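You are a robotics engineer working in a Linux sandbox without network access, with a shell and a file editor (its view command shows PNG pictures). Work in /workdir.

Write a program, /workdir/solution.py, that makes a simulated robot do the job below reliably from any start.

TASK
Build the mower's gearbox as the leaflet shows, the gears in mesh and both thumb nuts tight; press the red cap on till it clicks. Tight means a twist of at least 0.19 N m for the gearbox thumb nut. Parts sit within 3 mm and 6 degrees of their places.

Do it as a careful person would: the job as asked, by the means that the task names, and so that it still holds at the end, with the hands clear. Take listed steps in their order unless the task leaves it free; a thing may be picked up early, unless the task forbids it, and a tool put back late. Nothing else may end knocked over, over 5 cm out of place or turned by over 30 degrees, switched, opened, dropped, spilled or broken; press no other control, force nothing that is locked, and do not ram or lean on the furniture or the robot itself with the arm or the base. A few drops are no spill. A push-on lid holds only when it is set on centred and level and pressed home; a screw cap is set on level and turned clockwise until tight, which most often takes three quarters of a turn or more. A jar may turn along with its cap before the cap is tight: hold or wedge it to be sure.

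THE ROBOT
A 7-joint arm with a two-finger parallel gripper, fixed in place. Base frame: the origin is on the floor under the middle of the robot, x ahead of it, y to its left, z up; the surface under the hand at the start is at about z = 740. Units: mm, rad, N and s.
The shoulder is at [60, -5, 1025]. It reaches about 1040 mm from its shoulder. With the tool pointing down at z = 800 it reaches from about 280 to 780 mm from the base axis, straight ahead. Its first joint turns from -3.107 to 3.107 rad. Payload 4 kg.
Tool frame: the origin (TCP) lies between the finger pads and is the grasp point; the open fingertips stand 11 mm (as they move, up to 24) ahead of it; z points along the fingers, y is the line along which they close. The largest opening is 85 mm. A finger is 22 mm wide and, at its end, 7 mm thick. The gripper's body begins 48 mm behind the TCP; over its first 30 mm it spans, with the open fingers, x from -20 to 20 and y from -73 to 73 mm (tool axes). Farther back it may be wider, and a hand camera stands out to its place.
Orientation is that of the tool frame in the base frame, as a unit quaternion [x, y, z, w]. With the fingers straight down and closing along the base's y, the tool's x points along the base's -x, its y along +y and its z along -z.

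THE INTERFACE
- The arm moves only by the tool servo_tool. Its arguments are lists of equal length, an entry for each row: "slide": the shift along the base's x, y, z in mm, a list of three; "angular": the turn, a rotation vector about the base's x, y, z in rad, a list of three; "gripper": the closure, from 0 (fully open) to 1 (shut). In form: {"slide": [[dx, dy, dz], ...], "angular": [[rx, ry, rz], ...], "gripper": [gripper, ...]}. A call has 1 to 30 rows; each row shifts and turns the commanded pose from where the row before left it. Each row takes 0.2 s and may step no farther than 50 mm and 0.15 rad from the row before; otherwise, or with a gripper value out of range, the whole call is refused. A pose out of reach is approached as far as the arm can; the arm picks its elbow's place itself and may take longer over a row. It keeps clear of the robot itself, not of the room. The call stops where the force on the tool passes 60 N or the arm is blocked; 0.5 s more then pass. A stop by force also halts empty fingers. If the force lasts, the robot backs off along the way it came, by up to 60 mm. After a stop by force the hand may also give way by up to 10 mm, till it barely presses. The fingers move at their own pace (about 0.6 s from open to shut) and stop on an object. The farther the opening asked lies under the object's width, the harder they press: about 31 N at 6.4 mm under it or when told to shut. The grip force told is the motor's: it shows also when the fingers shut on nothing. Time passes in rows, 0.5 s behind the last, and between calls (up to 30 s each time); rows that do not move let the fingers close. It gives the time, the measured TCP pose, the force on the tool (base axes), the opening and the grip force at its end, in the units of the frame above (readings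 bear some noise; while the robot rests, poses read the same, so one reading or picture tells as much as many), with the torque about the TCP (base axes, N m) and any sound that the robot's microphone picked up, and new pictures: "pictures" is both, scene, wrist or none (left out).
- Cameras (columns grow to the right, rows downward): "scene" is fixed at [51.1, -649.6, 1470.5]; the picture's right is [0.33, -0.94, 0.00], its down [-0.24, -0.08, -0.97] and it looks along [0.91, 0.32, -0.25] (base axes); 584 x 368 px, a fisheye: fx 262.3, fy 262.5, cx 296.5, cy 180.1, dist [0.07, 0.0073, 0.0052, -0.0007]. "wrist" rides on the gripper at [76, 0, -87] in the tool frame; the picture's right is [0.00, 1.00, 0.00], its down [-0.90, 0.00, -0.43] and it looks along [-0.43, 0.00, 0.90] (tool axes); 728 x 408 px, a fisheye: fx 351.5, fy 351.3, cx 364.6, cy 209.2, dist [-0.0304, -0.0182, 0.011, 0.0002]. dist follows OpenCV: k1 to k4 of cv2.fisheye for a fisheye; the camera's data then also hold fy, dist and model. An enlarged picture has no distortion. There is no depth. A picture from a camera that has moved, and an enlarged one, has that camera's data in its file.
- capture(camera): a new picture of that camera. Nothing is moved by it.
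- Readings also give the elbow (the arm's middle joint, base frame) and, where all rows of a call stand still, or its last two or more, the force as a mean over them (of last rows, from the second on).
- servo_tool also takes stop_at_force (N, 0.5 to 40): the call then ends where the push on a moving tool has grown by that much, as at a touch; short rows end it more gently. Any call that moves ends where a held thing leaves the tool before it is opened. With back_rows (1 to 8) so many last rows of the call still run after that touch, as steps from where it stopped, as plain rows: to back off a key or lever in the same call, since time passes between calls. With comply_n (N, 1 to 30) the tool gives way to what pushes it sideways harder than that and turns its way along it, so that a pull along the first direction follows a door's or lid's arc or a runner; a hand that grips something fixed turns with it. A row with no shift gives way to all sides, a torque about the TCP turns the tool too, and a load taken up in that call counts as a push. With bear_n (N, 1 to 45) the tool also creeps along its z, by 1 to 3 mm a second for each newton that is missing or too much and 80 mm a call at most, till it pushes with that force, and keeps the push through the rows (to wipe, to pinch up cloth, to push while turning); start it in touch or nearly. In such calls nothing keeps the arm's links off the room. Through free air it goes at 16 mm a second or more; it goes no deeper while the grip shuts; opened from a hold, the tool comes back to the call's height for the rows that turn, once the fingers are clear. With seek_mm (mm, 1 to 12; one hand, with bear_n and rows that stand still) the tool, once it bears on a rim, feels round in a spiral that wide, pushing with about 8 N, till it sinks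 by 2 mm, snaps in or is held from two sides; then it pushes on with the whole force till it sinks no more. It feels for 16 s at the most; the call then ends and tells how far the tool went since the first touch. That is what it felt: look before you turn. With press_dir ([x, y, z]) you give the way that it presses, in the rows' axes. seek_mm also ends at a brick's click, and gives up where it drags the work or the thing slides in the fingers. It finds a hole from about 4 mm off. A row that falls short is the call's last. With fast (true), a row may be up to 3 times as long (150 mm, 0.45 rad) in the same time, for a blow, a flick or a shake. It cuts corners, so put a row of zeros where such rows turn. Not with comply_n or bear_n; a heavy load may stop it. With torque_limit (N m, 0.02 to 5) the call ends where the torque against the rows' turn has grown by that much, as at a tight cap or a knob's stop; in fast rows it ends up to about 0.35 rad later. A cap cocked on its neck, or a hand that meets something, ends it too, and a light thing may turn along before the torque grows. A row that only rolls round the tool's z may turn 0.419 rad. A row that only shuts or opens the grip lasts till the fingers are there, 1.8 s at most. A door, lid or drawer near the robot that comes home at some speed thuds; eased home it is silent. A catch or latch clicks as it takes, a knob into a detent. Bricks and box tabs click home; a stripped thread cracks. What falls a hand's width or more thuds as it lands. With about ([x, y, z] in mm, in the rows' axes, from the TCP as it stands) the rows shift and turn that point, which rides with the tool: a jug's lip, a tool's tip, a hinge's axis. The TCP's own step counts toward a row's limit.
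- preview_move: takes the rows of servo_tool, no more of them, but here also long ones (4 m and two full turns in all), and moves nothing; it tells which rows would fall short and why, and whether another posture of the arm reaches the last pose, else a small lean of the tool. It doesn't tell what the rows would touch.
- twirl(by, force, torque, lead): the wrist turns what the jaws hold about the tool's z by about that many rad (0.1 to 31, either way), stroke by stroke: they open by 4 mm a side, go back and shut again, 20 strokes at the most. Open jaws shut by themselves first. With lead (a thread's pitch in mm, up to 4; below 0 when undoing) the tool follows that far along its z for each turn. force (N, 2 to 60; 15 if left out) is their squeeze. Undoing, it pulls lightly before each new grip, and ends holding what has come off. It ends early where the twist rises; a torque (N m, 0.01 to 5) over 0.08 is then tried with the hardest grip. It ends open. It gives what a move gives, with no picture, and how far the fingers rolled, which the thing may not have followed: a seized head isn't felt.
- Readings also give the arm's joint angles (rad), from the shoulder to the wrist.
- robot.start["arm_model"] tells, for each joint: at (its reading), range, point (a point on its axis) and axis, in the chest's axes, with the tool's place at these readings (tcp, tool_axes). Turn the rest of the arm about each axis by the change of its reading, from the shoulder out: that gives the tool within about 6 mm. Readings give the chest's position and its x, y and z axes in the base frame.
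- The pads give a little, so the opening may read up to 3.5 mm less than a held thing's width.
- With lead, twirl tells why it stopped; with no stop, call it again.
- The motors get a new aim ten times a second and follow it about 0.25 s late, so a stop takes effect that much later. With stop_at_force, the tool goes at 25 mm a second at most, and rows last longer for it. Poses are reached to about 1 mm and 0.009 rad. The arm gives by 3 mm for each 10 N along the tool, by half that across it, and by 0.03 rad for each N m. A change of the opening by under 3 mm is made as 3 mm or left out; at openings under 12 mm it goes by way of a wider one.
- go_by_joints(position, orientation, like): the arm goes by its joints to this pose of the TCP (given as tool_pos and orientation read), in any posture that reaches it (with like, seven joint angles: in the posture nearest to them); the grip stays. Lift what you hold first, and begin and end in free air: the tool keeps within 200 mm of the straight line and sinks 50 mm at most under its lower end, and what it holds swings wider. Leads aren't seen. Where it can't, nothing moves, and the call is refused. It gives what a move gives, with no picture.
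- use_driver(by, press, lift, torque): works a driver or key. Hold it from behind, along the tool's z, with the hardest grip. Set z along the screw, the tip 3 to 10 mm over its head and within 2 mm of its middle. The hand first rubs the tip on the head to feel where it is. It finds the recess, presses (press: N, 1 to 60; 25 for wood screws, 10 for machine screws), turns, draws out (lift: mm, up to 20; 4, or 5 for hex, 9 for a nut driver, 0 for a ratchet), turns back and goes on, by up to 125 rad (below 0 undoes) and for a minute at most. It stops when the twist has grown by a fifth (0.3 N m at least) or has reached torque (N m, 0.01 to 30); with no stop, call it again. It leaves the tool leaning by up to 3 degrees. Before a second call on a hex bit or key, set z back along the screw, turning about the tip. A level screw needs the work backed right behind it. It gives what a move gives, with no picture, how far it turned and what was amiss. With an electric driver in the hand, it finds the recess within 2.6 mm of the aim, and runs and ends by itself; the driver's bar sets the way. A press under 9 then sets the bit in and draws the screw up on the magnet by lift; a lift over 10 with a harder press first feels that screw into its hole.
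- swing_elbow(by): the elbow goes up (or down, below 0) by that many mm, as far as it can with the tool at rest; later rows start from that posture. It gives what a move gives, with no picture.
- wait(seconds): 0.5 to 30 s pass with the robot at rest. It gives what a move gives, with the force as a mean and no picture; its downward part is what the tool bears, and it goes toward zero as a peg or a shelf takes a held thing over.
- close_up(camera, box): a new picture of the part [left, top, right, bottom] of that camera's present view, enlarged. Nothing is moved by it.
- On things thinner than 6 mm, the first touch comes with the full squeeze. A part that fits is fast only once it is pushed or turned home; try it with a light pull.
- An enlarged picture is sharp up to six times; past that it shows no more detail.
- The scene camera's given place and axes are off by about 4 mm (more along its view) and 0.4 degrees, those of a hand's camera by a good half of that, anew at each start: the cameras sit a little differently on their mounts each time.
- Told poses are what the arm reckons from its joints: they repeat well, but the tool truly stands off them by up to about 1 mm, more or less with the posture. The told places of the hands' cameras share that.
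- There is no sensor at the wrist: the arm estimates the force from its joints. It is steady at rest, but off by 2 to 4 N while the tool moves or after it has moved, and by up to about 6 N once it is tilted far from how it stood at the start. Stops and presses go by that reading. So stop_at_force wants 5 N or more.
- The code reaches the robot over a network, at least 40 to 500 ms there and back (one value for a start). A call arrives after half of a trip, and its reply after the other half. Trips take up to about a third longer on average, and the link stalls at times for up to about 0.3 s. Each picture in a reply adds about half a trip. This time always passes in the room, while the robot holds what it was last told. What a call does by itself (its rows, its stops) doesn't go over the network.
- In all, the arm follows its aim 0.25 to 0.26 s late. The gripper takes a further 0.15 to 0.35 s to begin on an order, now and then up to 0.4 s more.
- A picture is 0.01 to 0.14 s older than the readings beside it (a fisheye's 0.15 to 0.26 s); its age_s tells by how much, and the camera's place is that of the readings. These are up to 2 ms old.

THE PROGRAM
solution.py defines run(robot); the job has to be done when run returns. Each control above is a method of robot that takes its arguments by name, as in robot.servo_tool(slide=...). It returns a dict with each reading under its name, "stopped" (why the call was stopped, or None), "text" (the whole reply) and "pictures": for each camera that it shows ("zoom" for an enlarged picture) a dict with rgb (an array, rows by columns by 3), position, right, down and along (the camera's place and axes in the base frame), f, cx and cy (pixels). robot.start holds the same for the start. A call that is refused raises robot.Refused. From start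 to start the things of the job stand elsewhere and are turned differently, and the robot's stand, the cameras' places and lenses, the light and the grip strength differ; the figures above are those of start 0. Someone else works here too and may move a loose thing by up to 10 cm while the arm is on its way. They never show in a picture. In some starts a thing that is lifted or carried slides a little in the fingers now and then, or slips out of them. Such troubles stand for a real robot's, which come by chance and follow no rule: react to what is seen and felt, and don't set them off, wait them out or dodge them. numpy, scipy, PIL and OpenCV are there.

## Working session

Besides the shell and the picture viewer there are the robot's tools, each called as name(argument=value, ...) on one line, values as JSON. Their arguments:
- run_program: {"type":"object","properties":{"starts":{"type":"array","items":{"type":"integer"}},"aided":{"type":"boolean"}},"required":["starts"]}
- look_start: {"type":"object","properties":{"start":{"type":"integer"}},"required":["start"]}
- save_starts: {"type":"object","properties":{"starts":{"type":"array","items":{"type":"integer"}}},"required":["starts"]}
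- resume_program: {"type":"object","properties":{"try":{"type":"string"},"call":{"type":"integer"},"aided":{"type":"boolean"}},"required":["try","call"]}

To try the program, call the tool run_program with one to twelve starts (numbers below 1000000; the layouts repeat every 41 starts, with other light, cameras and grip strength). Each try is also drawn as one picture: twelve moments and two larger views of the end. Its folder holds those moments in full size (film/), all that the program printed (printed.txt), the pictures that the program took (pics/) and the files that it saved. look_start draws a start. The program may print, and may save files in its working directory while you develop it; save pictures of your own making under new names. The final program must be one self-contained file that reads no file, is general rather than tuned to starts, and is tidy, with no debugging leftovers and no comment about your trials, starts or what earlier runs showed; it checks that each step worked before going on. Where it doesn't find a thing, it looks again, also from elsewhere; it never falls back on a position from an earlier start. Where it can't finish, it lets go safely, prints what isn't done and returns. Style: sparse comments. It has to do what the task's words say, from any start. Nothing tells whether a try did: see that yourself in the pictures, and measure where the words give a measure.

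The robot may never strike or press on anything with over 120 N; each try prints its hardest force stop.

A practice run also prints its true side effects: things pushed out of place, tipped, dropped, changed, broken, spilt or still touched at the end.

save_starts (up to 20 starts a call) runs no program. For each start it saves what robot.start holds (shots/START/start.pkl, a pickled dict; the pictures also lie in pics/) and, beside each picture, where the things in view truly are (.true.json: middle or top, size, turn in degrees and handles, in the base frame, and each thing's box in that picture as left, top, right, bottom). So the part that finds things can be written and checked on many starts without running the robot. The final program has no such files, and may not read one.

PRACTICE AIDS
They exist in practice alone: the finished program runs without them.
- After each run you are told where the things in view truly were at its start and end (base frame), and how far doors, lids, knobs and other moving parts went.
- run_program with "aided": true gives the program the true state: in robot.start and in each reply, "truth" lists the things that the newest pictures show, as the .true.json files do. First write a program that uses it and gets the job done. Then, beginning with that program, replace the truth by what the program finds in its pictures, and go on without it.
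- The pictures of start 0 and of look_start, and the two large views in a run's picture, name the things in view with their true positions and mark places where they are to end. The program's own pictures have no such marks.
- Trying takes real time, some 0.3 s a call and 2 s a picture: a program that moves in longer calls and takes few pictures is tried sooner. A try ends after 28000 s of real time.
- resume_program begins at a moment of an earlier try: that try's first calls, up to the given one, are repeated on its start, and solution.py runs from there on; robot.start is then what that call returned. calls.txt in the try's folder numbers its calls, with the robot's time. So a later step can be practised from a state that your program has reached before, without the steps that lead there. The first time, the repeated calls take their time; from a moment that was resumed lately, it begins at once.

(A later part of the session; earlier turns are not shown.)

```bash
cd /workdir; cat dev/src/78_fetch.py
```

```text
ON_ITS_SIDE = {"bushing": 73, "dowel pin": 90, "plain shaft": 90, "output shaft": 90, "input shaft": 103,
               "short spacer": 90, "long spacer": 90, "thumb nut": 79, "pulley": 90, "red cap": 90}


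class Porter:
    """Fetches parts, and puts them down on the bench to take them in a better hold or to get them out of the way."""

    def __init__(self, world, gripper):
        self.world, self.arm, self.gripper = world, world.arm, gripper

    def source(self, thing):
        """Looks closely at a thing; gives the site to take it from, or None if it is not there."""
        world = self.world
        views = world.inspect(thing)
        if thing in world.loose and thing.kind in STOCK and not thing.examined_as and (thing.tilt > 0.1 or thing.misses):
            world.examine(thing, thing.kind)
        if thing not in world.loose:
            return None
        if thing.kind == "double gear":
            poses = spins(thing.pose, 12, phase(views, thing, thing.model.tooth_edges(1), 12)[0] + PI / 12)
        else:
            ends = [thing.pose] + [thing.pose @ Pose(UP * thing.model.centre[2] * 2, DOWN)] * (thing.kind in REVERSIBLE)
            poses = [pose for end in ends for pose in spins(end, 24, heading(end.R[2]) * (thing.freedom is LYING))]
        return Site(world, thing, poses, taking=True)

    def choose(self, kind):
        """A loose part of the kind, and the site to take it from."""
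        for _ in range(6):
            known = self.world.gather(kind, 1)
            if not known and not self.uncover():
                break
            if known:
                thing = min(known, key=lambda t: (len(t.misses) // 2, t.trust < SURE, t.tilt > 0.2,
                                                  np.linalg.norm(t.centre - self.arm.pose.p)))
                source = self.source(thing)
                if source:
                    return thing, source
        raise Failed(f"no {kind} was found")

    def resting_sites(self, thing):
        """Sites on the bench for a part: first where it stands or tips onto its bottom, then where it lies on its
        side, turned so that it can be stood up from there."""
        model, places = thing.model, self.world.free_places(thing.model.size / 2, thing.centre)

        def tilted(tilt):
            sideways = vec(1.3, 1.6, 1.9, -1.3, -1.6, -1.9)
            return [Site(self.world, thing, [pose for yaw in self.arm.azimuth(place) + sideways
                                             for pose in spins(model.resting(*place, tilt, yaw), 2)]) for place in places]

        upright = [Site(self.world, thing, spun(model, *place, np.arange(24) * PI / 12)) for place in places]
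        if thing.kind not in ON_ITS_SIDE:
            yield upright
            return
        tipping, lying = 0.6 * np.arctan2(model.rz[1, 0], model.centre[2]), np.radians(ON_ITS_SIDE[thing.kind])
        yield upright + (tilted(tipping) if tipping > 0.5 and thing.tilt > 1 else [])
        yield tilted(lying) + (tilted(lying + 0.45) if thing.tilt > 2.5 else [])

    def put_down(self, pose):
        gripper = self.gripper
        gripper.carry(pose.moved(UP * 30))
        gripper.look_at_held()
        gripper.move(pose.moved(UP * 8), 5.0, stop_at_force=8)
        gripper.move(pose.moved(UP * -6), 1.2, stop_at_force=6)
        thing = gripper.release()
        thing.pose = pose
        self.world.loose.append(thing)
        gripper.back_off()

    def put_aside(self, thing, source):
        """Moves a part to a free place on the bench, if it can be taken."""
        ways = [hold for zone in range(len(ZONES[thing.kind])) for hold in holds(thing.kind, zone)]
        for targets in self.resting_sites(thing):
            plan = cheapest(plan_carry(ways, source, target) for target in targets)
            if plan:
                self.gripper.take(thing, plan)
                self.put_down(plan.end)
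                return True
        return False

    def clear(self, thing):
        """Gets a part out of the way; one that turns out not to be there counts as cleared."""
        source = self.source(thing)
        return not source or self.put_aside(thing, source)

    def make_room(self, point, spared):
        def distance(thing):
            return np.linalg.norm((thing.centre - point)[:2]) - thing.model.size / 2

        for thing in sorted(self.world.loose, key=distance):
            if thing is not spared and thing.kind in STOCK and distance(thing) < 100 and self.clear(thing):
                return True
        return False

    def uncover(self):
        """Stands up a part that lies, since it may hide another."""
        for thing in sorted(self.world.loose, key=lambda thing: -thing.model.size):
            if thing in self.world.loose and thing.tilt > 0.2:
                self.world.lost_at.append(thing.centre)
                if self.clear(thing):
                    return True
        return False

    def fetch(self, kind, goal, most_lean):
        """Takes a part in a hold that suits the goal pose; gives the turn about its axis that it will have there."""
        ways = [hold for hold in holds(kind) if hold.lean <= most_lean + 0.01 and (most_lean or not hold.pose.p[0])]
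        if kind == "cover":
            return self.fetch_cover(goal, ways)
        for _ in range(6):
            thing, source = self.choose(kind)
            target = Site(self.world, thing, spins(goal))
            plan = plan_carry(ways, source, target)
            if plan:
                self.gripper.take(thing, plan)
                return plan.end.yaw - goal.yaw
            if all(target.best(hold)[1] is None for hold in ways):
                helped = self.make_room(goal.p, thing)
            else:
                helped = self.put_aside(thing, source) or self.make_room(thing.centre, thing)
            if not helped:
                thing.misses.append(np.eye(3))
                thing.examined_as.clear()
        raise Failed(f"there is no way to take the {kind}")

    def fetch_cover(self, goal, ways):
        handles = [Pose.flat(*HANDLE, side) for side in (PI / 2, -PI / 2)]
        for _ in range(3):
            cover, _ = self.choose("cover")
            plan = cheapest(plan_carry(ways, Site(self.world, cover, [cover.pose @ handle], taking=True),
                                       Site(self.world, cover, [goal @ handle])) for handle in handles)
            if plan:
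                self.gripper.take(cover, plan)
                return 0.0
            self.make_room(cover.pose(HANDLE), cover)
        raise Failed("there is no way to take the cover")

    def put_back(self):
        """Puts down what the hand holds, as it holds it."""
        gripper = self.gripper
        thing, hold = gripper.held, Hold(gripper.grip, gripper.zone, gripper.width)
        thing.pose = gripper.carried
        poses = (site.best(hold)[1] for sites in self.resting_sites(thing) for site in sites)
        self.put_down(next(filter(None, poses), gripper.origin))
```

```bash
cd /workdir; cat dev/src/55_motion.py dev/src/75_hand.py dev/src/25_hand.py
```

```text
SIDES = vec(0, 0.8, -0.8, 1.6, -1.6, 2.3, -2.3)
SAFE_Z = 1060.0


class Clearance:
    """Tells how far points stay from the things round a place."""
    MARGINS = (1.0, 2.0, 4.0, 7.0, 11.0)

    def __init__(self, blocks, centre, half=330):
        self.map = HeightMap(blocks, centre - half, centre + half, 1.0, BENCH_Z)
        self.levels = [np.round(10 * self.map.grown(margin) + 9).astype(np.int16) for margin in self.MARGINS]

    def __call__(self, points):
        kept = 0.0
        for margin, heights in zip(self.MARGINS, self.levels):
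            if (self.map.at(points, heights) > 10 * points[:, 2]).any():
                break
            kept = margin
        return kept

    def blocks_sight(self, eye, target):
        ray = target + np.linspace(0.05, 1, 40)[:, None] * (eye - target)
        return (self.map.at(ray) > ray[:, 2]).any()


class Pilot:
    """Moves the hand over the things on the bench."""

    def __init__(self, arm, obstacles):
        self.arm, self.obstacles = arm, obstacles

    def rise(self, pose, height):
        heights = np.linspace(pose.p[2], height, int(max(height - pose.p[2], 0) / 30) + 2)[1:]
        return [self.arm.within_reach(pose.moved(UP * max(z - pose.p[2], 0))) for z in heights]

    def untwist(self):
        """Brings the arm back to its elbow-up posture; tells whether the hand had to leave its place for that."""
        arm = self.arm
        if abs(arm.reading["joint angles"][2]) > 0.25:
            arm.call("swing_elbow", by=150)
        if np.abs(arm.joints(arm.pose) - arm.reading["joint angles"]).max() < 0.9:
            return False
        arm.follow([(pose, FAST) for pose in self.rise(arm.pose, SAFE_Z)])
        roll = arm.joints(arm.pose)[6]
        pose = arm.within_reach(arm.pose @ Pose.flat(0, 0, 0, np.clip(roll, -2.4, 2.4) - roll))
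        with suppress(arm.robot.Refused):
            arm.call("go_by_joints", position=pose.p.tolist(), orientation=Rotation.from_matrix(pose.R).as_quat().tolist(),
                     like=arm.joints(pose).tolist())
        return True

    def route(self, target, load):
        """The lowest clear way to the target: the poses up and across, and those down."""
        arm, start = self.arm, self.arm.pose
        room = HeightMap(self.obstacles(), arm.shoulder - 1400, arm.shoulder + 1400, 4.0, BENCH_Z)
        tops = room.grown(20) + 18
        points = np.vstack([hand_points(round(arm.opening))[::3], load])

        def intrusion(pose):
            if any(np.linalg.norm((pose.p - end.p)[:2]) < 3 and np.allclose(pose.R, end.R, atol=0.02) for end in (start, target)):
                return 0.0
            P = pose(points)
            return max(0.0, np.max(room.at(P, tops) - P[:, 2]))

        routes = []
        for height in np.arange(min(start.p[2], target.p[2]), max(1130, start.p[2] + 1), 35):
            up, down = self.rise(start, height), self.rise(target, height)
            across = arm.swing(up[-1], down[-1])
            routes.append((sum(map(intrusion, up + across + down)), up + across, down[::-1] + [target]))
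            if routes[-1][0] == 0:
                break
        return min(routes, key=lambda route: route[0])[1:]

    def travel(self, target, load=np.zeros((0, 3))):
        """Goes up, across and down to the target; load holds points of what is carried, in the tool's axes."""
        arm = self.arm
        self.untwist()
        for _ in range(3):
            across, down = self.route(target, load)
            stopped = arm.follow([(pose, FAST) for pose in across])
            if not stopped and not self.untwist() and arm.is_at(across[-1], 15):
                stopped = arm.follow([(pose, SLOW if pose.p[2] < target.p[2] + 35 else 2 * SLOW) for pose in down], rest=2)
                if not stopped and arm.is_at(target, 8):
                    return
            if stopped:
                break
        raise Failed(f"the hand did not get through ({stopped or 'out of reach'})")

    def view_from(self, target, distance, radius, yaws=None, slant=0.0, lowest=0.0, without=None):
        """Looks at the target from about that far, slanted so much from straight above."""
        arm = self.arm
        arm.set_opening(FULL_OPENING)
        clearance = Clearance(self.obstacles(), target)
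        screen = Clearance(self.obstacles(without), target) if without else None
        if yaws is None:
            yaws = arm.azimuth(target) + SIDES
        options = []
        for k, yaw in enumerate(yaws):
            for extra in (0, 0.15, -0.15, 0.3, -0.3, 0.45, 0.6, 0.8):
                for farther in (1, 1.25, 1.6, 2.2, 3):
                    pose = arm.viewpoint(target, distance * farther, yaw, FREE_SIGHT - slant + extra)
                    if arm.ease(pose) > 0.15 and pose.p[2] > lowest:
                        hidden = bool(screen) and screen.blocks_sight(pose(LENS), target)
                        options.append((abs(extra) + 0.02 * k + farther + hidden, pose))
        for _, pose in sorted(options, key=lambda option: option[0]):
            if clearance(pose(hand_points(FULL_OPENING)) - 20 * UP) > 10:
                self.travel(pose)
                return arm.look(target, radius)
        raise Failed("no place to look from")

class Gripper:
    """Takes parts, keeps track of them between the fingers, and lets them go."""

    def __init__(self, world):
        self.world, self.arm, self.pilot = world, world.arm, world.pilot
        self.held = self.grip = self.zone = self.width = self.origin = None
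        self.middles = []

    @property
    def middle(self):
        """Where the camera sees the middle between the fingers, in the tool's axes."""
        return EY * np.median(self.middles or [0.0])

    @property
    def carried(self):
        return self.arm.pose @ self.grip

    @property
    def foot(self):
        """The point on the held part's bottom that lies under the fingers, in its own axes."""
        return self.zone * (1, 1, 0)

    @property
    def height(self):
        return self.carried(self.foot)[2]

    def check_held(self):
        if self.arm.opening < self.width - 2.5:
            self.world.lost_at.append(self.carried.p)
            kind, self.held = self.held.kind, None
            raise Lost(f"the {kind} slipped out of the fingers")

    def move(self, pose, step=SLOW, **options):
        """Brings the held part to a pose."""
        self.arm.go(pose @ self.grip.inv, step, **options)
        self.check_held()

    def carry(self, pose):
        try:
            self.pilot.travel(pose @ self.grip.inv, self.grip(np.vstack(self.held.model.blocks)))
        finally:
            self.check_held()

    def locate(self, thing, views):
        others = self.world.others(thing)
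        value, pose = search(views, thing.model, [thing.pose], patch(4, 1), 1.5, others, thing.freedom)
        if value < POSSIBLE:
            self.world.forget(thing)
            raise Lost(f"the {thing.kind} is no longer where it was")
        thing.pose = pose

    def take(self, thing, plan):
        arm, hold = self.arm, plan.hold
        axes = thing.pose.inv @ plan.start
        radius = min(0.5 * thing.model.size + 22, 100)

        def grasp():
            return thing.pose @ axes @ hold.pose.moved(self.middle).inv

        thing.misses.append(grasp().R)
        thing.examined_as.clear()
        self.pilot.travel(grasp().moved(UP * HOVER))
        arm.set_opening(plan.opening)
        views = [arm.look(thing.centre, radius)]
        self.locate(thing, views)
        arm.go(grasp().moved(UP * (HOVER - 8)))
        arm.go(grasp(), 5.0, stop_at_force=8)
        if not arm.is_at(grasp(), 3.5):
            raise Lost(f"the fingers did not get down to the {thing.kind}")
        views.append(arm.look(thing.centre, radius))
        self.locate(thing, views[1:])
        freedom = np.maximum(thing.freedom, (0, 0, 0.5, 0, 0, 0))
        thing.pose = refine(views, thing.model, thing.pose, freedom, 1, self.world.others(thing))
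        if np.linalg.norm(grasp().p - arm.pose.p) > 0.9:
            arm.go(grasp(), 2.0, stop_at_force=8)
        seen = arm.pose.inv @ thing.pose @ axes
        arm.set_opening(0)
        if not -4.5 < arm.opening - hold.width < 1.5:
            arm.set_opening(plan.opening)
            raise Lost(f"the fingers did not close on the {thing.kind} as they should")
        R = turn(EY * np.arctan2(-seen.axis[0], -seen.axis[2])) @ DOWN
        self.grip, self.zone = Pose(seen(hold.middle) * (1, 0, 1) + self.middle - R @ hold.middle, R), hold.middle
        if thing.kind == "cover":
            self.grip, self.zone = self.grip @ axes.inv, axes(hold.middle)
        self.world.loose.remove(thing)
        self.held, self.width, self.origin, thing.misses = thing, arm.opening, self.carried, []
        self.move(self.carried.moved(UP * 25), 6.0)

    def sight(self, view):
        """Finds how the part sits between the fingers now; it may have slid down or swung."""
        model, tool, grip = self.held.model, view.tool, self.grip
        pivot = grip(self.zone)
        others = self.world.fixed
        sideways = 0.5 if self.middles else 2.0
        steps = grid(span(1, 0.5), span(sideways, 0.5), np.arange(-1, 14, 0.5))
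        shifts = steps[:, :2] @ tool.R[:, :2].T - steps[:, 2:] * UP
        unlikely = 0.04 * abs(steps[:, 0]) + 0.01 * abs(steps[:, 2])
        options = []
        for swing in (0, 0.04, -0.04, 0.09, -0.09, 0.16, -0.16, 0.25, -0.25):
            values = match([view], model, tool @ grip.turned(EY * swing, pivot), shifts, 1.0, others)[0]
            values = values - unlikely - 0.3 * abs(swing)
            options.append((values.max(), swing, shifts[values.argmax()] @ tool.R))
        _, swing, shift = max(options, key=lambda option: option[0])

        def place(x):
            return tool @ grip.turned(x[3:], pivot).moved(x[:3])

        x, _ = fit([view], visible_edges(model, others), place, np.r_[shift, EY * swing],
                   (0.7, 0.5, 0.7, 0.004, 0.02, 0.004), (4, 3, 2, 2))
        self.grip = tool.inv @ place(x)
        self.held.pose = place(x)
        self.middles.append(pivot[1] + x[1])

    def look_at_held(self):
        model = self.held.model
        self.sight(self.arm.look(self.carried(self.foot + UP * model.centre[2]), min(model.size / 2 + 15, 100)))

    def release(self):
        thing, self.held = self.held, None
        thing.pose = self.carried
        self.arm.set_opening(self.width + 2 + 2 * RELEASE_GAP)
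        return thing

    def back_off(self):
        self.arm.follow([(pose, 8.0) for pose in self.pilot.rise(self.arm.pose, self.arm.pose.p[2] + 70)])

# ---------------------------------------------------------------- the hand

DOWN = np.diag([1.0, -1.0, -1.0])
LENS = vec(76, 0, -87)
SIGHT = unit(vec(-0.43, 0, 0.903))
FREE_SIGHT = 0.25  # a line of sight that passes well clear of the fingers, in rad from the tool's z
FULL_OPENING = 85.0


def facing(yaw, pitch=0.0):
    """Fingers down with the camera on the yaw side; pitch lifts the camera's side."""
    return turn(UP * yaw) @ DOWN @ turn(EY * pitch)


def fingertip(opening):
    """How far the fingertips stand ahead of the TCP."""
    return np.sqrt(57.5 ** 2 - (opening / 2 - 5.7) ** 2) - 33.0


def finger_plates(opening):
    """One half of the gripper as (half width in x, outline in y and z)."""
    y, z = opening / 2, fingertip(opening)
    swing = 0.7 - np.arcsin((y - 5.7) / 57.5)
    ky, kz, _ = vec(30.6, -83.5, 0) + turn(UP * swing) @ vec(31.5, -3.7, 0)
    return [(8.0, [(y + 7, z - 6.5), (y + 13, z - 8), (y + 14.5, z - 40), (y + 7, z - 40)]),
            (11.0, [(y, z), (y + 7, z), (y + 7, z - 38), (y, z - 38)]),
            (13.5, [(y + 2, z - 40), (y + 14, z - 39), (y + 29, z - 46), (y + 31.5, z - 51), (ky + 6, kz + 1),
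                    (ky + 3, kz - 6), (25, -85)]),
            (19.5, [(y + 2, z - 41), (y + 12, z - 40), (y + 14, z - 46), (20, -80), (7, -80)]),
            (20.0, [(0, -49), (18, -49), (43, -75), (43, -92), (0, -92)])]


def box_skin(x0, x1, y0, y1, z0, z1, step):
    limits = np.array([(x0, x1), (y0, y1), (z0, z1)], float)
    P = grid(*[np.linspace(a, b, int((b - a) / step) + 2) for a, b in limits])
    return P[(P[:, :, None] == limits).any((1, 2))]


BODY = np.vstack([box_skin(-60, -33, -19, 19, -125, -75, 8), box_skin(57, 105, -19, 19, -120, -76, 8),
                  box_skin(30, 89, -53, 53, -168, -135, 10), ring(UP * -87, 30, 7)[0]]
                 + [ring(UP * z, 43 if z > -200 else 52, 8)[0] for z in (-90, -110, -140, -180, *range(-210, -380, -30))])


@lru_cache(maxsize=None)
def hand_points(opening):
    half = []
    for width, outline in finger_plates(opening):
        corners = np.array([(0, y, z) for y, z in outline + outline[:1]], float)
        edge = np.vstack([corners, polyline(corners, 4.0)[0]])
        half += [edge + EX * x for x in np.linspace(-width, width, int(width / 3) + 2)]
    half = np.vstack(half)
    return np.vstack([half, half * (1, -1, 1), BODY])


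@lru_cache(maxsize=None)
def hand_widths(opening):
    table = np.zeros((260, 170), np.float32)
    for width, outline in finger_plates(opening):
        cv2.fillPoly(table, [np.round((np.array(outline) + (0, 100)) * 2).astype(np.int32)], width + 1)
    return cv2.dilate(table, np.ones((5, 5), np.uint8), anchor=(4, 2))


def hand_hides(points, opening):
    """Which points, given in the tool's axes, the gripper hides from its camera."""
    ray = points - LENS
    run = np.maximum(-ray[:, :1], 1e-3)
    xs = np.linspace(-20, 20, 21)
    share = (LENS[0] - xs) / run
    rows = np.clip((LENS[2] + ray[:, 2:] * share + 100) * 2, 0, 259).astype(int)
    cols = np.minimum(np.abs(ray[:, 1:2]) * share * 2, 169).astype(int)
    return ((hand_widths(round(opening))[rows, cols] > np.abs(xs)) & (share < 1)).any(1)
```

```bash
cd /workdir; cat dev/src/80_build.py dev/src/50_arm.py
```

```text
# ---------------------------------------------------------------- the build

class Seat:
    """Where a part belongs in the housing's axes, the height at which it first meets something, and how far
    the hand may lean while it fits the part."""

    def __init__(self, kind, u, v, z, mouth, lean=0.27):
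        self.kind, self.place, self.z, self.mouth, self.lean = kind, vec(u, v, z), z, mouth, lean


SEATS = [Seat("bushing", AXLES[0], 0, 756, 770), Seat("bushing", AXLES[3], 0, 756, 770),
         Seat("dowel pin", *DOWELS[0], 815, 826, 0.75), Seat("dowel pin", *DOWELS[1], 815, 826, 0.75),
         Seat("plain shaft", AXLES[1], 0, 754, 770, 0.75), Seat("plain shaft", AXLES[2], 0, 754, 770, 0.75),
         Seat("output shaft", AXLES[3], 0, 756, 778, 0.5), Seat("input shaft", AXLES[0], 0, 756, 778, 0.75),
         Seat("short spacer", AXLES[1], 0, 770, 834), Seat("long spacer", AXLES[2], 0, 770, 834),
         Seat("double gear", AXLES[1], 0, 779, 834), Seat("double gear", AXLES[2], 0, 792, 834),
         Seat("bronze gear", AXLES[3], 0, 804.5, 836),
         Seat("long spacer", AXLES[1], 0, 803, 834), Seat("short spacer", AXLES[2], 0, 816, 834),
         Seat("cover", 0, 0, 826, 864, 0.5),
         Seat("thumb nut", STUDS[0], 0, 831, STUD_Z, 0), Seat("thumb nut", STUDS[1], 0, 831, STUD_Z, 0),
         Seat("pulley", AXLES[0], 0, 836, 864), Seat("red cap", AXLES[0], 0, 855, 864)]
HEX_SHAFTS = {"bronze gear": ("output shaft", 822.5), "pulley": ("input shaft", 852.6)}
NUDGES = vec(0, 1, -1, 2, -2, 3) / 6
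PITCH, TIGHT, TIGHT_ENOUGH = 1.25, 0.3, 0.24
TRIES = 7


class Builder:
    def __init__(self, world):
        self.world, self.arm, self.pilot = world, world.arm, world.pilot
        self.gripper = Gripper(world)
        self.porter = Porter(world, self.gripper)
        self.tried, self.tight = None, False

    def pose_of(self, seat):
        return self.world.housing.pose @ Pose(seat.place)

    def angle_of(self, thing, lines, count):
        """The turn of a fitted part's teeth or flats, in the housing's axes."""
        others, views = self.world.others(thing), []
        for side in (0, 1.2, -1.2):
            top = thing.pose(UP * lines[0][:, 2].max())
            views.append(self.pilot.view_from(top, 160, 32, self.arm.azimuth(top) + side + SIDES, 0.3))
            pose = refine(views, thing.model, thing.pose, vec(1, 1, 0.5, 0.003, 0.003, 1e-4), 1.5, others)
            angle, contrast = phase(views, Thing(thing.kind, pose), lines, count, others)
            if contrast > 0.15:
                break
        return angle + thing.pose.yaw - self.world.housing.pose.yaw

    def gates(self, seat):
        """What the part must be turned to on its way down: (its flats or teeth, their count, their angle, the
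        height at which they meet their mates)."""
        model, gates = MODELS[seat.kind], []
        if seat.kind in HEX_SHAFTS:
            kind, z = HEX_SHAFTS[seat.kind]
            shaft = next(thing for thing in self.world.fixed if thing.kind == kind)
            gates.append((model.hex_edges(), 6, self.angle_of(shaft, shaft.model.hex_edges(), 6), z))
        if "gear" in seat.kind:
            mate = [thing for thing in self.world.fixed if thing.model.teeth][-1]
            pinion = wrap(self.angle_of(mate, mate.model.tooth_edges(-1), 12), PI / 6)
            gates.append((model.tooth_edges(0), 28, PI / 28 - pinion * 12 / 28, seat.z + 11.3))
        return gates

    def present(self, seat, spin):
        """Brings the held part over its seat; gives the seat's pose as the camera sees it from there, and that view."""
        gripper, housing, pose = self.gripper, self.world.housing, self.pose_of(seat)
        gripper.carry(raised(pose, max(seat.mouth + 15, RIM_Z + 6), spin))
        view = self.arm.look(gripper.carried(gripper.foot) - 25 * UP, 100)
        gripper.sight(view)
        others = self.world.others(housing) + [gripper.held]

        def place(x):
            return housing.pose.turned(UP * x[3], pose.p).moved(x[:3])

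        x, support = fit([view], visible_edges(housing.model, others, 2), place, np.zeros(4), (1.5, 1.5, 0.5, 0.002),
                         (10, 6, 4, 2, 2))
        return pose.moved(x[:3] * (1, 1, 0) * (support > 0.25)), view

    def lower(self, pose, z, force=12):
        self.gripper.move(raised(pose, z), 2.0, stop_at_force=force)

    def descend(self, pose, z, past, feel, force=12):
        """Lowers the part towards z; if it is caught before a height and may feel for its way in, lets it.
        Gives its pose if it got past that height."""
        gripper = self.gripper
        self.lower(pose, z, force)
        if gripper.height > past and feel:
            self.arm.bear_down(8, seek_mm=3)
            gripper.check_held()
            pose = pose.moved((gripper.carried(gripper.foot) - pose(gripper.foot)) * (1, 1, 0))
            if gripper.height > z + 8:
                self.lower(pose, z, force)
        if gripper.height > past:
            gripper.look_at_held()
        return pose if gripper.height <= past else None

    def engage(self, pose, period, z):
        """Takes the part past the height where its teeth or flats meet their mates, turning it a little when they catch."""
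        gripper = self.gripper
        for nudge in NUDGES * period:
            aim = raised(pose, z + 2, nudge)
            if gripper.height < z + 1:
                gripper.move(raised(gripper.carried, z + 2), 2.0)
            gripper.move(aim, 2.0, stop_at_force=12)
            self.lower(aim, z - 7)
            if gripper.height < z - 3.5:
                return aim
        return None

    def insert(self, seat, spin, gates, feel):
        """One attempt to lower the held part onto its seat; tells whether it got there."""
        gripper = self.gripper
        self.arm.clicked = False
        base, view = self.present(seat, spin)
        aims = [angle - phase([view], gripper.held, lines, count)[0] for lines, count, angle, _ in gates]
        if gates:
            spin += wrap(aims[0] - spin, 2 * PI / gates[0][1])
        pose = raised(base, seat.mouth + 4, spin)
        gripper.move(pose, 5.0, stop_at_force=10)
        if seat.kind == "thumb nut":
            return bool(self.descend(pose, seat.z, seat.mouth + 1, False, 6))
        if seat.kind == "red cap":
            pose = self.descend(pose, seat.z - 8, seat.z + 4, feel, 6)
            if pose:
                self.arm.bear_down(22)
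            return bool(pose)
        if gates:
            pose = self.descend(pose, gates[0][3] + 2, seat.mouth - 4, feel)
        for aim, (_, count, _, z) in zip(aims, gates):
            pose = pose and self.engage(raised(pose, z, wrap(aim - pose.yaw + base.yaw, 2 * PI / count)), 2 * PI / count, z)
        if seat.kind == "cover":
            pose = self.descend(pose, 846, seat.mouth - 6, feel)
        return bool(pose and self.descend(pose, seat.z - 8, seat.z + 1.5, feel))

    def place(self, seat):
        gripper = self.gripper
        gates = self.gates(seat)
        spin = self.porter.fetch(seat.kind, self.pose_of(seat), seat.lean)
        self.tried, self.tight = seat, False
        for attempt in range(3):
            if self.insert(seat, spin, gates, feel=attempt > 0):
                if seat.kind == "thumb nut":
                    gripper.held = None
                    self.screw()
                else:
                    gripper.release()
                gripper.back_off()
                return
            gripper.move(gripper.carried.moved(UP * (seat.mouth + 10 - gripper.height)), 3.0)
        raise Failed(f"the {seat.kind} did not go into its place")

    def find_at(self, seat, least, from_here=False):
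        """The part, if it stands at or over its seat."""
        model, pose = MODELS[seat.kind], self.pose_of(seat)
        centre, radius = pose(model.centre), np.clip(0.5 * model.size + 15, 35, 170)
        shifts = grid(span(1, 0.5), span(1, 0.5), span(2, 1))
        freedom = vec(0.7, 0.7, 1.5, 0.005, 0.005, 0.002)
        views = []
        for side in [None] * from_here + [0.0, 1.3, -1.3]:
            if side is None:
                views.append(self.arm.look(centre, radius))
            else:
                views.append(self.pilot.view_from(centre, max(3 * radius, 170), radius, self.arm.azimuth(centre) + side + SIDES, 0.45))
            found = [search(views, model, [raised(pose, z)], shifts, 1.0, self.world.fixed, freedom)
                     for z in np.arange(seat.z, seat.mouth + 3, 4)]
            trust, best = max(found, key=lambda f: f[0] * (1.0 if f[1].p[2] < seat.z + 2.5 else 0.85))
            if trust > SURE or trust > least and best.p[2] < seat.z + 2.5 and (from_here or len(views) > 1):
                break
        return Thing(seat.kind, best, trust) if trust > least else None

    def screw(self):
        """Turns the nut between the fingers until it has held the torque twice in a row."""
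        lowest, firm = self.arm.pose.p[2] - 13, 0
        for _ in range(9):
            stopped = self.arm.call("twirl", by=12, force=20, torque=TIGHT, lead=PITCH) or ""
            slipping = re.search(r"at about ([\d.]+) N m", stopped)
            firm = firm + 1 if "torque asked" in stopped or slipping and float(slipping[1]) >= TIGHT_ENOUGH else 0
            if firm == 2 or "nothing" in stopped or self.arm.pose.p[2] < lowest:
                break
        self.tight = firm == 2

    def hand_over(self, part, hold):
        """The hand's pose for a hold on a part that stands on its seat's axis."""
        _, pose, _ = Site(self.world, part, spins(part.pose)).best(hold)
        if pose is None:
            raise Failed(f"the hand has no room at the {part.kind}")
        return pose @ hold.pose.moved(self.gripper.middle).inv

    def tighten(self, seat, nut):
        """Goes on turning the nut until it sits on the cover and holds the torque."""
        arm, hold = self.arm, holds("thumb nut")[0]
        for attempt in range(4):
            if self.tight and nut.pose.p[2] < seat.z + 3.5:
                return
            if attempt > 1 and nut.pose.p[2] > seat.mouth - 4:
                self.world.loose.append(nut)
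                raise Failed("the thumb nut did not take its thread")
            nut.pose = raised(self.pose_of(seat), nut.pose.p[2])
            tool = self.hand_over(nut, hold)
            self.pilot.travel(tool.moved(UP * 40))
            arm.set_opening(hold.width + 13)
            arm.go(tool, 4.0, stop_at_force=8)
            if not arm.is_at(tool, 3):
                raise Failed("the fingers did not get down to the thumb nut")
            self.screw()
            self.gripper.back_off()
            nut = self.find_at(seat, FAINT)
            if not nut:
                self.world.lost_at.append(self.pose_of(seat).p)
                raise Lost("the thumb nut fell off its stud")
        raise Failed("the thumb nut did not get tight")

    def press_cap(self, seat, cap):
        """Presses on the cap with the shut fingertips."""
        tool = self.hand_over(cap, holds("red cap")[0])
        tool = Pose(self.pose_of(seat).p * (1, 1, 0) + UP * (cap.pose.p[2] + cap.model.height + fingertip(0)), facing(tool.yaw))
        self.pilot.travel(tool.moved(UP * 30))
        self.arm.set_opening(0)
        self.arm.go(tool.moved(UP * -8), 2.0, stop_at_force=6)
        for force in (20, 32, 44):
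            if not self.arm.clicked:
                self.arm.bear_down(force)
        self.gripper.back_off()

    def settle(self, seat, least, from_here=False):
        """Checks that the part is in its place and finishes fitting it."""
        part = self.find_at(seat, least, from_here)
        if part and seat.kind == "red cap" and not self.arm.clicked:
            self.press_cap(seat, part)
            part = self.find_at(seat, least)
        if not part:
            return False
        if seat.kind == "thumb nut":
            self.tighten(seat, part)
        elif part.pose.p[2] > seat.z + 2.5:
            self.world.loose.append(part)
            return False
        part.pose = self.pose_of(seat)
        self.world.fixed.append(part)
        return True

    def recover(self):
        self.gripper.back_off()
        if self.gripper.held:
            self.porter.put_back()

    def install(self, seat):
        for attempt in range(TRIES):
            try:
                if attempt:
                    self.recover()
                    if self.tried is seat and self.settle(seat, LIKELY):
                        return
                self.place(seat)
                if self.settle(seat, FAINT, from_here=True):
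                    return
                self.world.lost_at.append(self.pose_of(seat).p)
            except Failed as trouble:
                print(f"Trouble: {trouble}.")
        raise Failed(f"the {seat.kind} could not be fitted")

    def withdraw(self):
        """Leaves the hand empty, open and clear of the work."""
        try:
            self.recover()
        except Failed:
            if self.gripper.held:
                self.arm.shift(UP * (BENCH_Z - self.gripper.height), 2.0, stop_at_force=6)
                self.gripper.release()
        self.gripper.back_off()
        self.arm.set_opening(FULL_OPENING)
        self.gripper.back_off()


def run(robot):
    world = World(Arm(robot))
    builder = Builder(world)
    to_do = list(SEATS)
    try:
        world.take_stock()
        while to_do:
            builder.install(to_do[0])
            to_do.pop(0)
        print("The gearbox is built.")
    except (Failed, robot.Refused) as trouble:
        print(f"Stopped: {trouble}. Not fitted: {', '.join(seat.kind for seat in to_do)}.")
    finally:
        builder.withdraw()

# ---------------------------------------------------------------- the arm

UPPER_ARM, FOREARM, WRIST_BACK = 420.8, 314.3, 310.0
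FAST, SLOW = 45.0, 12.0


class Arm:
    def __init__(self, robot):
        self.robot = robot
        self.reading = robot.start
        self.shoulder = (np.array(robot.start["chest position"]) + robot.start["arm_model"]["point"][0]) * (1, 1, 0)
        self.shoulder[2] = robot.start["chest position"][2]
        self.lens = robot.start["pictures"]["wrist"]
        self.lens_at = self.pose.inv(self.lens["position"])
        self.camera = Camera()
        self.closure = 0.0
        self.at_rest = True
        self.clicked = False

    @property
    def pose(self):
        return Pose(self.reading["tool_pos"], Rotation.from_quat(self.reading["orientation"]).as_matrix())

    @property
    def opening(self):
        return float(np.clip(self.reading["grip_width"], 0, FULL_OPENING))

    @property
    def force(self):
        return np.array(self.reading["wrist_force"])

    def azimuth(self, point):
        return heading(point - self.shoulder)

    def wrist(self, pose):
        return pose.p - WRIST_BACK * pose.axis - self.shoulder

    def joints(self, pose):
        """The elbow-up posture for a pose."""
        w = self.wrist(pose)
        d = np.clip(np.linalg.norm(w), 120, UPPER_ARM + FOREARM - 0.1)
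        lift = np.arctan2(np.hypot(*w[:2]), w[2]) - np.arccos((UPPER_ARM ** 2 + d ** 2 - FOREARM ** 2) / (2 * UPPER_ARM * d))
        elbow = np.arccos((d ** 2 - UPPER_ARM ** 2 - FOREARM ** 2) / (2 * UPPER_ARM * FOREARM))
        M = (turn(UP * heading(w)) @ turn(EY * (lift + elbow))).T @ pose.R
        return vec(heading(w), lift, 0, elbow, -heading(M[:, 2]), np.arccos(np.clip(M[2, 2], -1, 1)),
                   np.arctan2(M[2, 1], M[2, 0]))

    def ease(self, pose):
        """From 1 well inside the joints' ranges down to 0 at their ends, and below that beyond them."""
        q = self.joints(pose)
        return min(1.0, (729 - np.linalg.norm(self.wrist(pose))) / 40, (q[1] - 0.03) / 0.15, (2.47 - q[3]) / 0.2,
                   (1.5 - abs(q[4])) / 0.6, (q[5] - 0.2) / 0.3, (1.98 - q[5]) / 0.15, (2.7 - abs(q[6])) / 0.3)

    def within_reach(self, pose):
        """The pose, shifted towards or away from the robot as far as the arm needs."""
        outward = unit(self.wrist(pose) * (1, 1, 0))
        for _ in range(90):
            q = self.joints(pose)
            if np.linalg.norm(self.wrist(pose)) > 728 or q[5] > 1.98:
                pose = pose.moved(-4 * outward)
            elif q[1] < 0.06 or q[3] > 2.47:
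                pose = pose.moved(4 * outward)
            else:
                break
        return pose

    def swing(self, start, end):
        """Poses from start to end round the robot, rolling the way that the last joint allows."""
        def split(pose):
            w = self.wrist(pose)
            R = turn(UP * -heading(w)) @ pose.R
            tilt = unit(np.cross(-UP, R[:, 2])) * np.arccos(np.clip(-R[2, 2], -1, 1))
            roll, last = heading((turn(-tilt) @ R)[:, 0]), self.joints(pose)[6]
            return vec(np.hypot(*w[:2]), heading(w), w[2], last + wrap(roll - last), *tilt)

        a, b = split(start), split(end)
        change = np.abs(b - a)
        length = np.linalg.norm(change[:3] * (1, max(a[0], b[0]), 1)) + WRIST_BACK * np.linalg.norm(change[4:])
        poses = []
        for s in np.linspace(a, b, int(max(length / 40, (change[1] + change[3]) / 0.13)) + 2)[1:]:
            R = turn(UP * s[1]) @ turn(s[4:]) @ facing(s[3])
            poses.append(Pose(self.shoulder + polar(*s[:3]) + WRIST_BACK * R[:, 2], R))
        return poses

    def call(self, control, **arguments):
        self.reading = getattr(self.robot, control)(**arguments)
        self.at_rest = control == "wait"
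        self.clicked |= any(sound in str(self.reading.get("heard")) for sound in ("click", "snap"))
        if control == "twirl":
            self.closure = 1 - self.opening / FULL_OPENING
        return self.reading["stopped"]

    def rows(self, rows, **options):
        """Runs (shift, turn) rows; gives the reason if they were stopped."""
        for first in range(0, len(rows), 30):
            part = rows[first:first + 30]
            stopped = self.call("servo_tool", slide=[np.asarray(r[0], float).tolist() for r in part],
                                angular=[np.asarray(r[1], float).tolist() for r in part],
                                gripper=[self.closure] * len(part), **options)
            if stopped:
                return stopped
        return None

    @staticmethod
    def stretch(shift=(0, 0, 0), spin=(0, 0, 0), step=SLOW, swivel=0.14):
        shift, spin = np.array(shift, float), np.array(spin, float)
        n = int(max(np.linalg.norm(shift) / step, np.linalg.norm(spin) / swivel)) + 1
        return [(shift / n, spin / n)] * n

    def follow(self, legs, rest=0, **options):
        """Goes through (pose, step length) legs."""
        rows, last = [], self.pose
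        for pose, step in legs:
            rows += self.stretch(pose.p - last.p, rotvec_of(pose.R @ last.R.T), step)
            last = pose
        stopped = self.rows(rows + self.stretch() * rest, **options)
        self.at_rest = rest > 0 and not stopped
        return stopped

    def go(self, pose, step=SLOW, **options):
        return self.follow([(pose, step)], **options)

    def shift(self, shift, step=SLOW, **options):
        return self.rows(self.stretch(shift, step=step), **options)

    def bear_down(self, force, **options):
        return self.rows(self.stretch() * 8, bear_n=force, press_dir=[0, 0, -1], **options)

    def set_opening(self, opening):
        closure = float(np.clip(1 - opening / FULL_OPENING, 0, 1))
        if closure != self.closure:
            self.closure = closure
            self.at_rest = not self.rows(self.stretch() * 3)

    def is_at(self, pose, tolerance):
        return (np.linalg.norm(self.pose.p - pose.p) < tolerance
                and np.linalg.norm(rotvec_of(self.pose.R @ pose.R.T)) < 0.06)

    def viewpoint(self, target, distance, yaw, pitch):
        R = facing(yaw, pitch)
        return Pose(target - R @ (LENS + turn(EY * -FREE_SIGHT)[:, 2] * distance), R)

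    def look(self, target, radius):
        """An enlarged picture of what lies within the radius of the target."""
        if not self.at_rest:
            self.call("wait", seconds=0.5)
        tool = self.pose
        x, y, z = (tool.inv(target) - LENS) @ np.array([EY, np.cross(SIGHT, EY), SIGHT]).T
        angle = np.arctan2(np.hypot(x, y), z)
        bent = angle * np.polyval([*self.lens["dist"][::-1], 1], angle ** 2)
        middle = unit(vec(x, y)) * bent * self.lens["f"] + (self.lens["cx"], self.lens["cy"])
        size = vec(*self.lens["rgb"].shape[1::-1])
        half = np.clip(np.arctan2(radius, np.linalg.norm((x, y, z))) * self.lens["f"], 50, size / 2)
        middle = np.clip(middle, half, size - half)
        box = np.round([*(middle - half), *(middle + half)]).astype(int).tolist()
        picture = self.robot.close_up(camera="wrist", box=box)["pictures"]["zoom"]
        return View({**picture, "position": tool(self.lens_at)}, self.camera, tool, self.opening)
```

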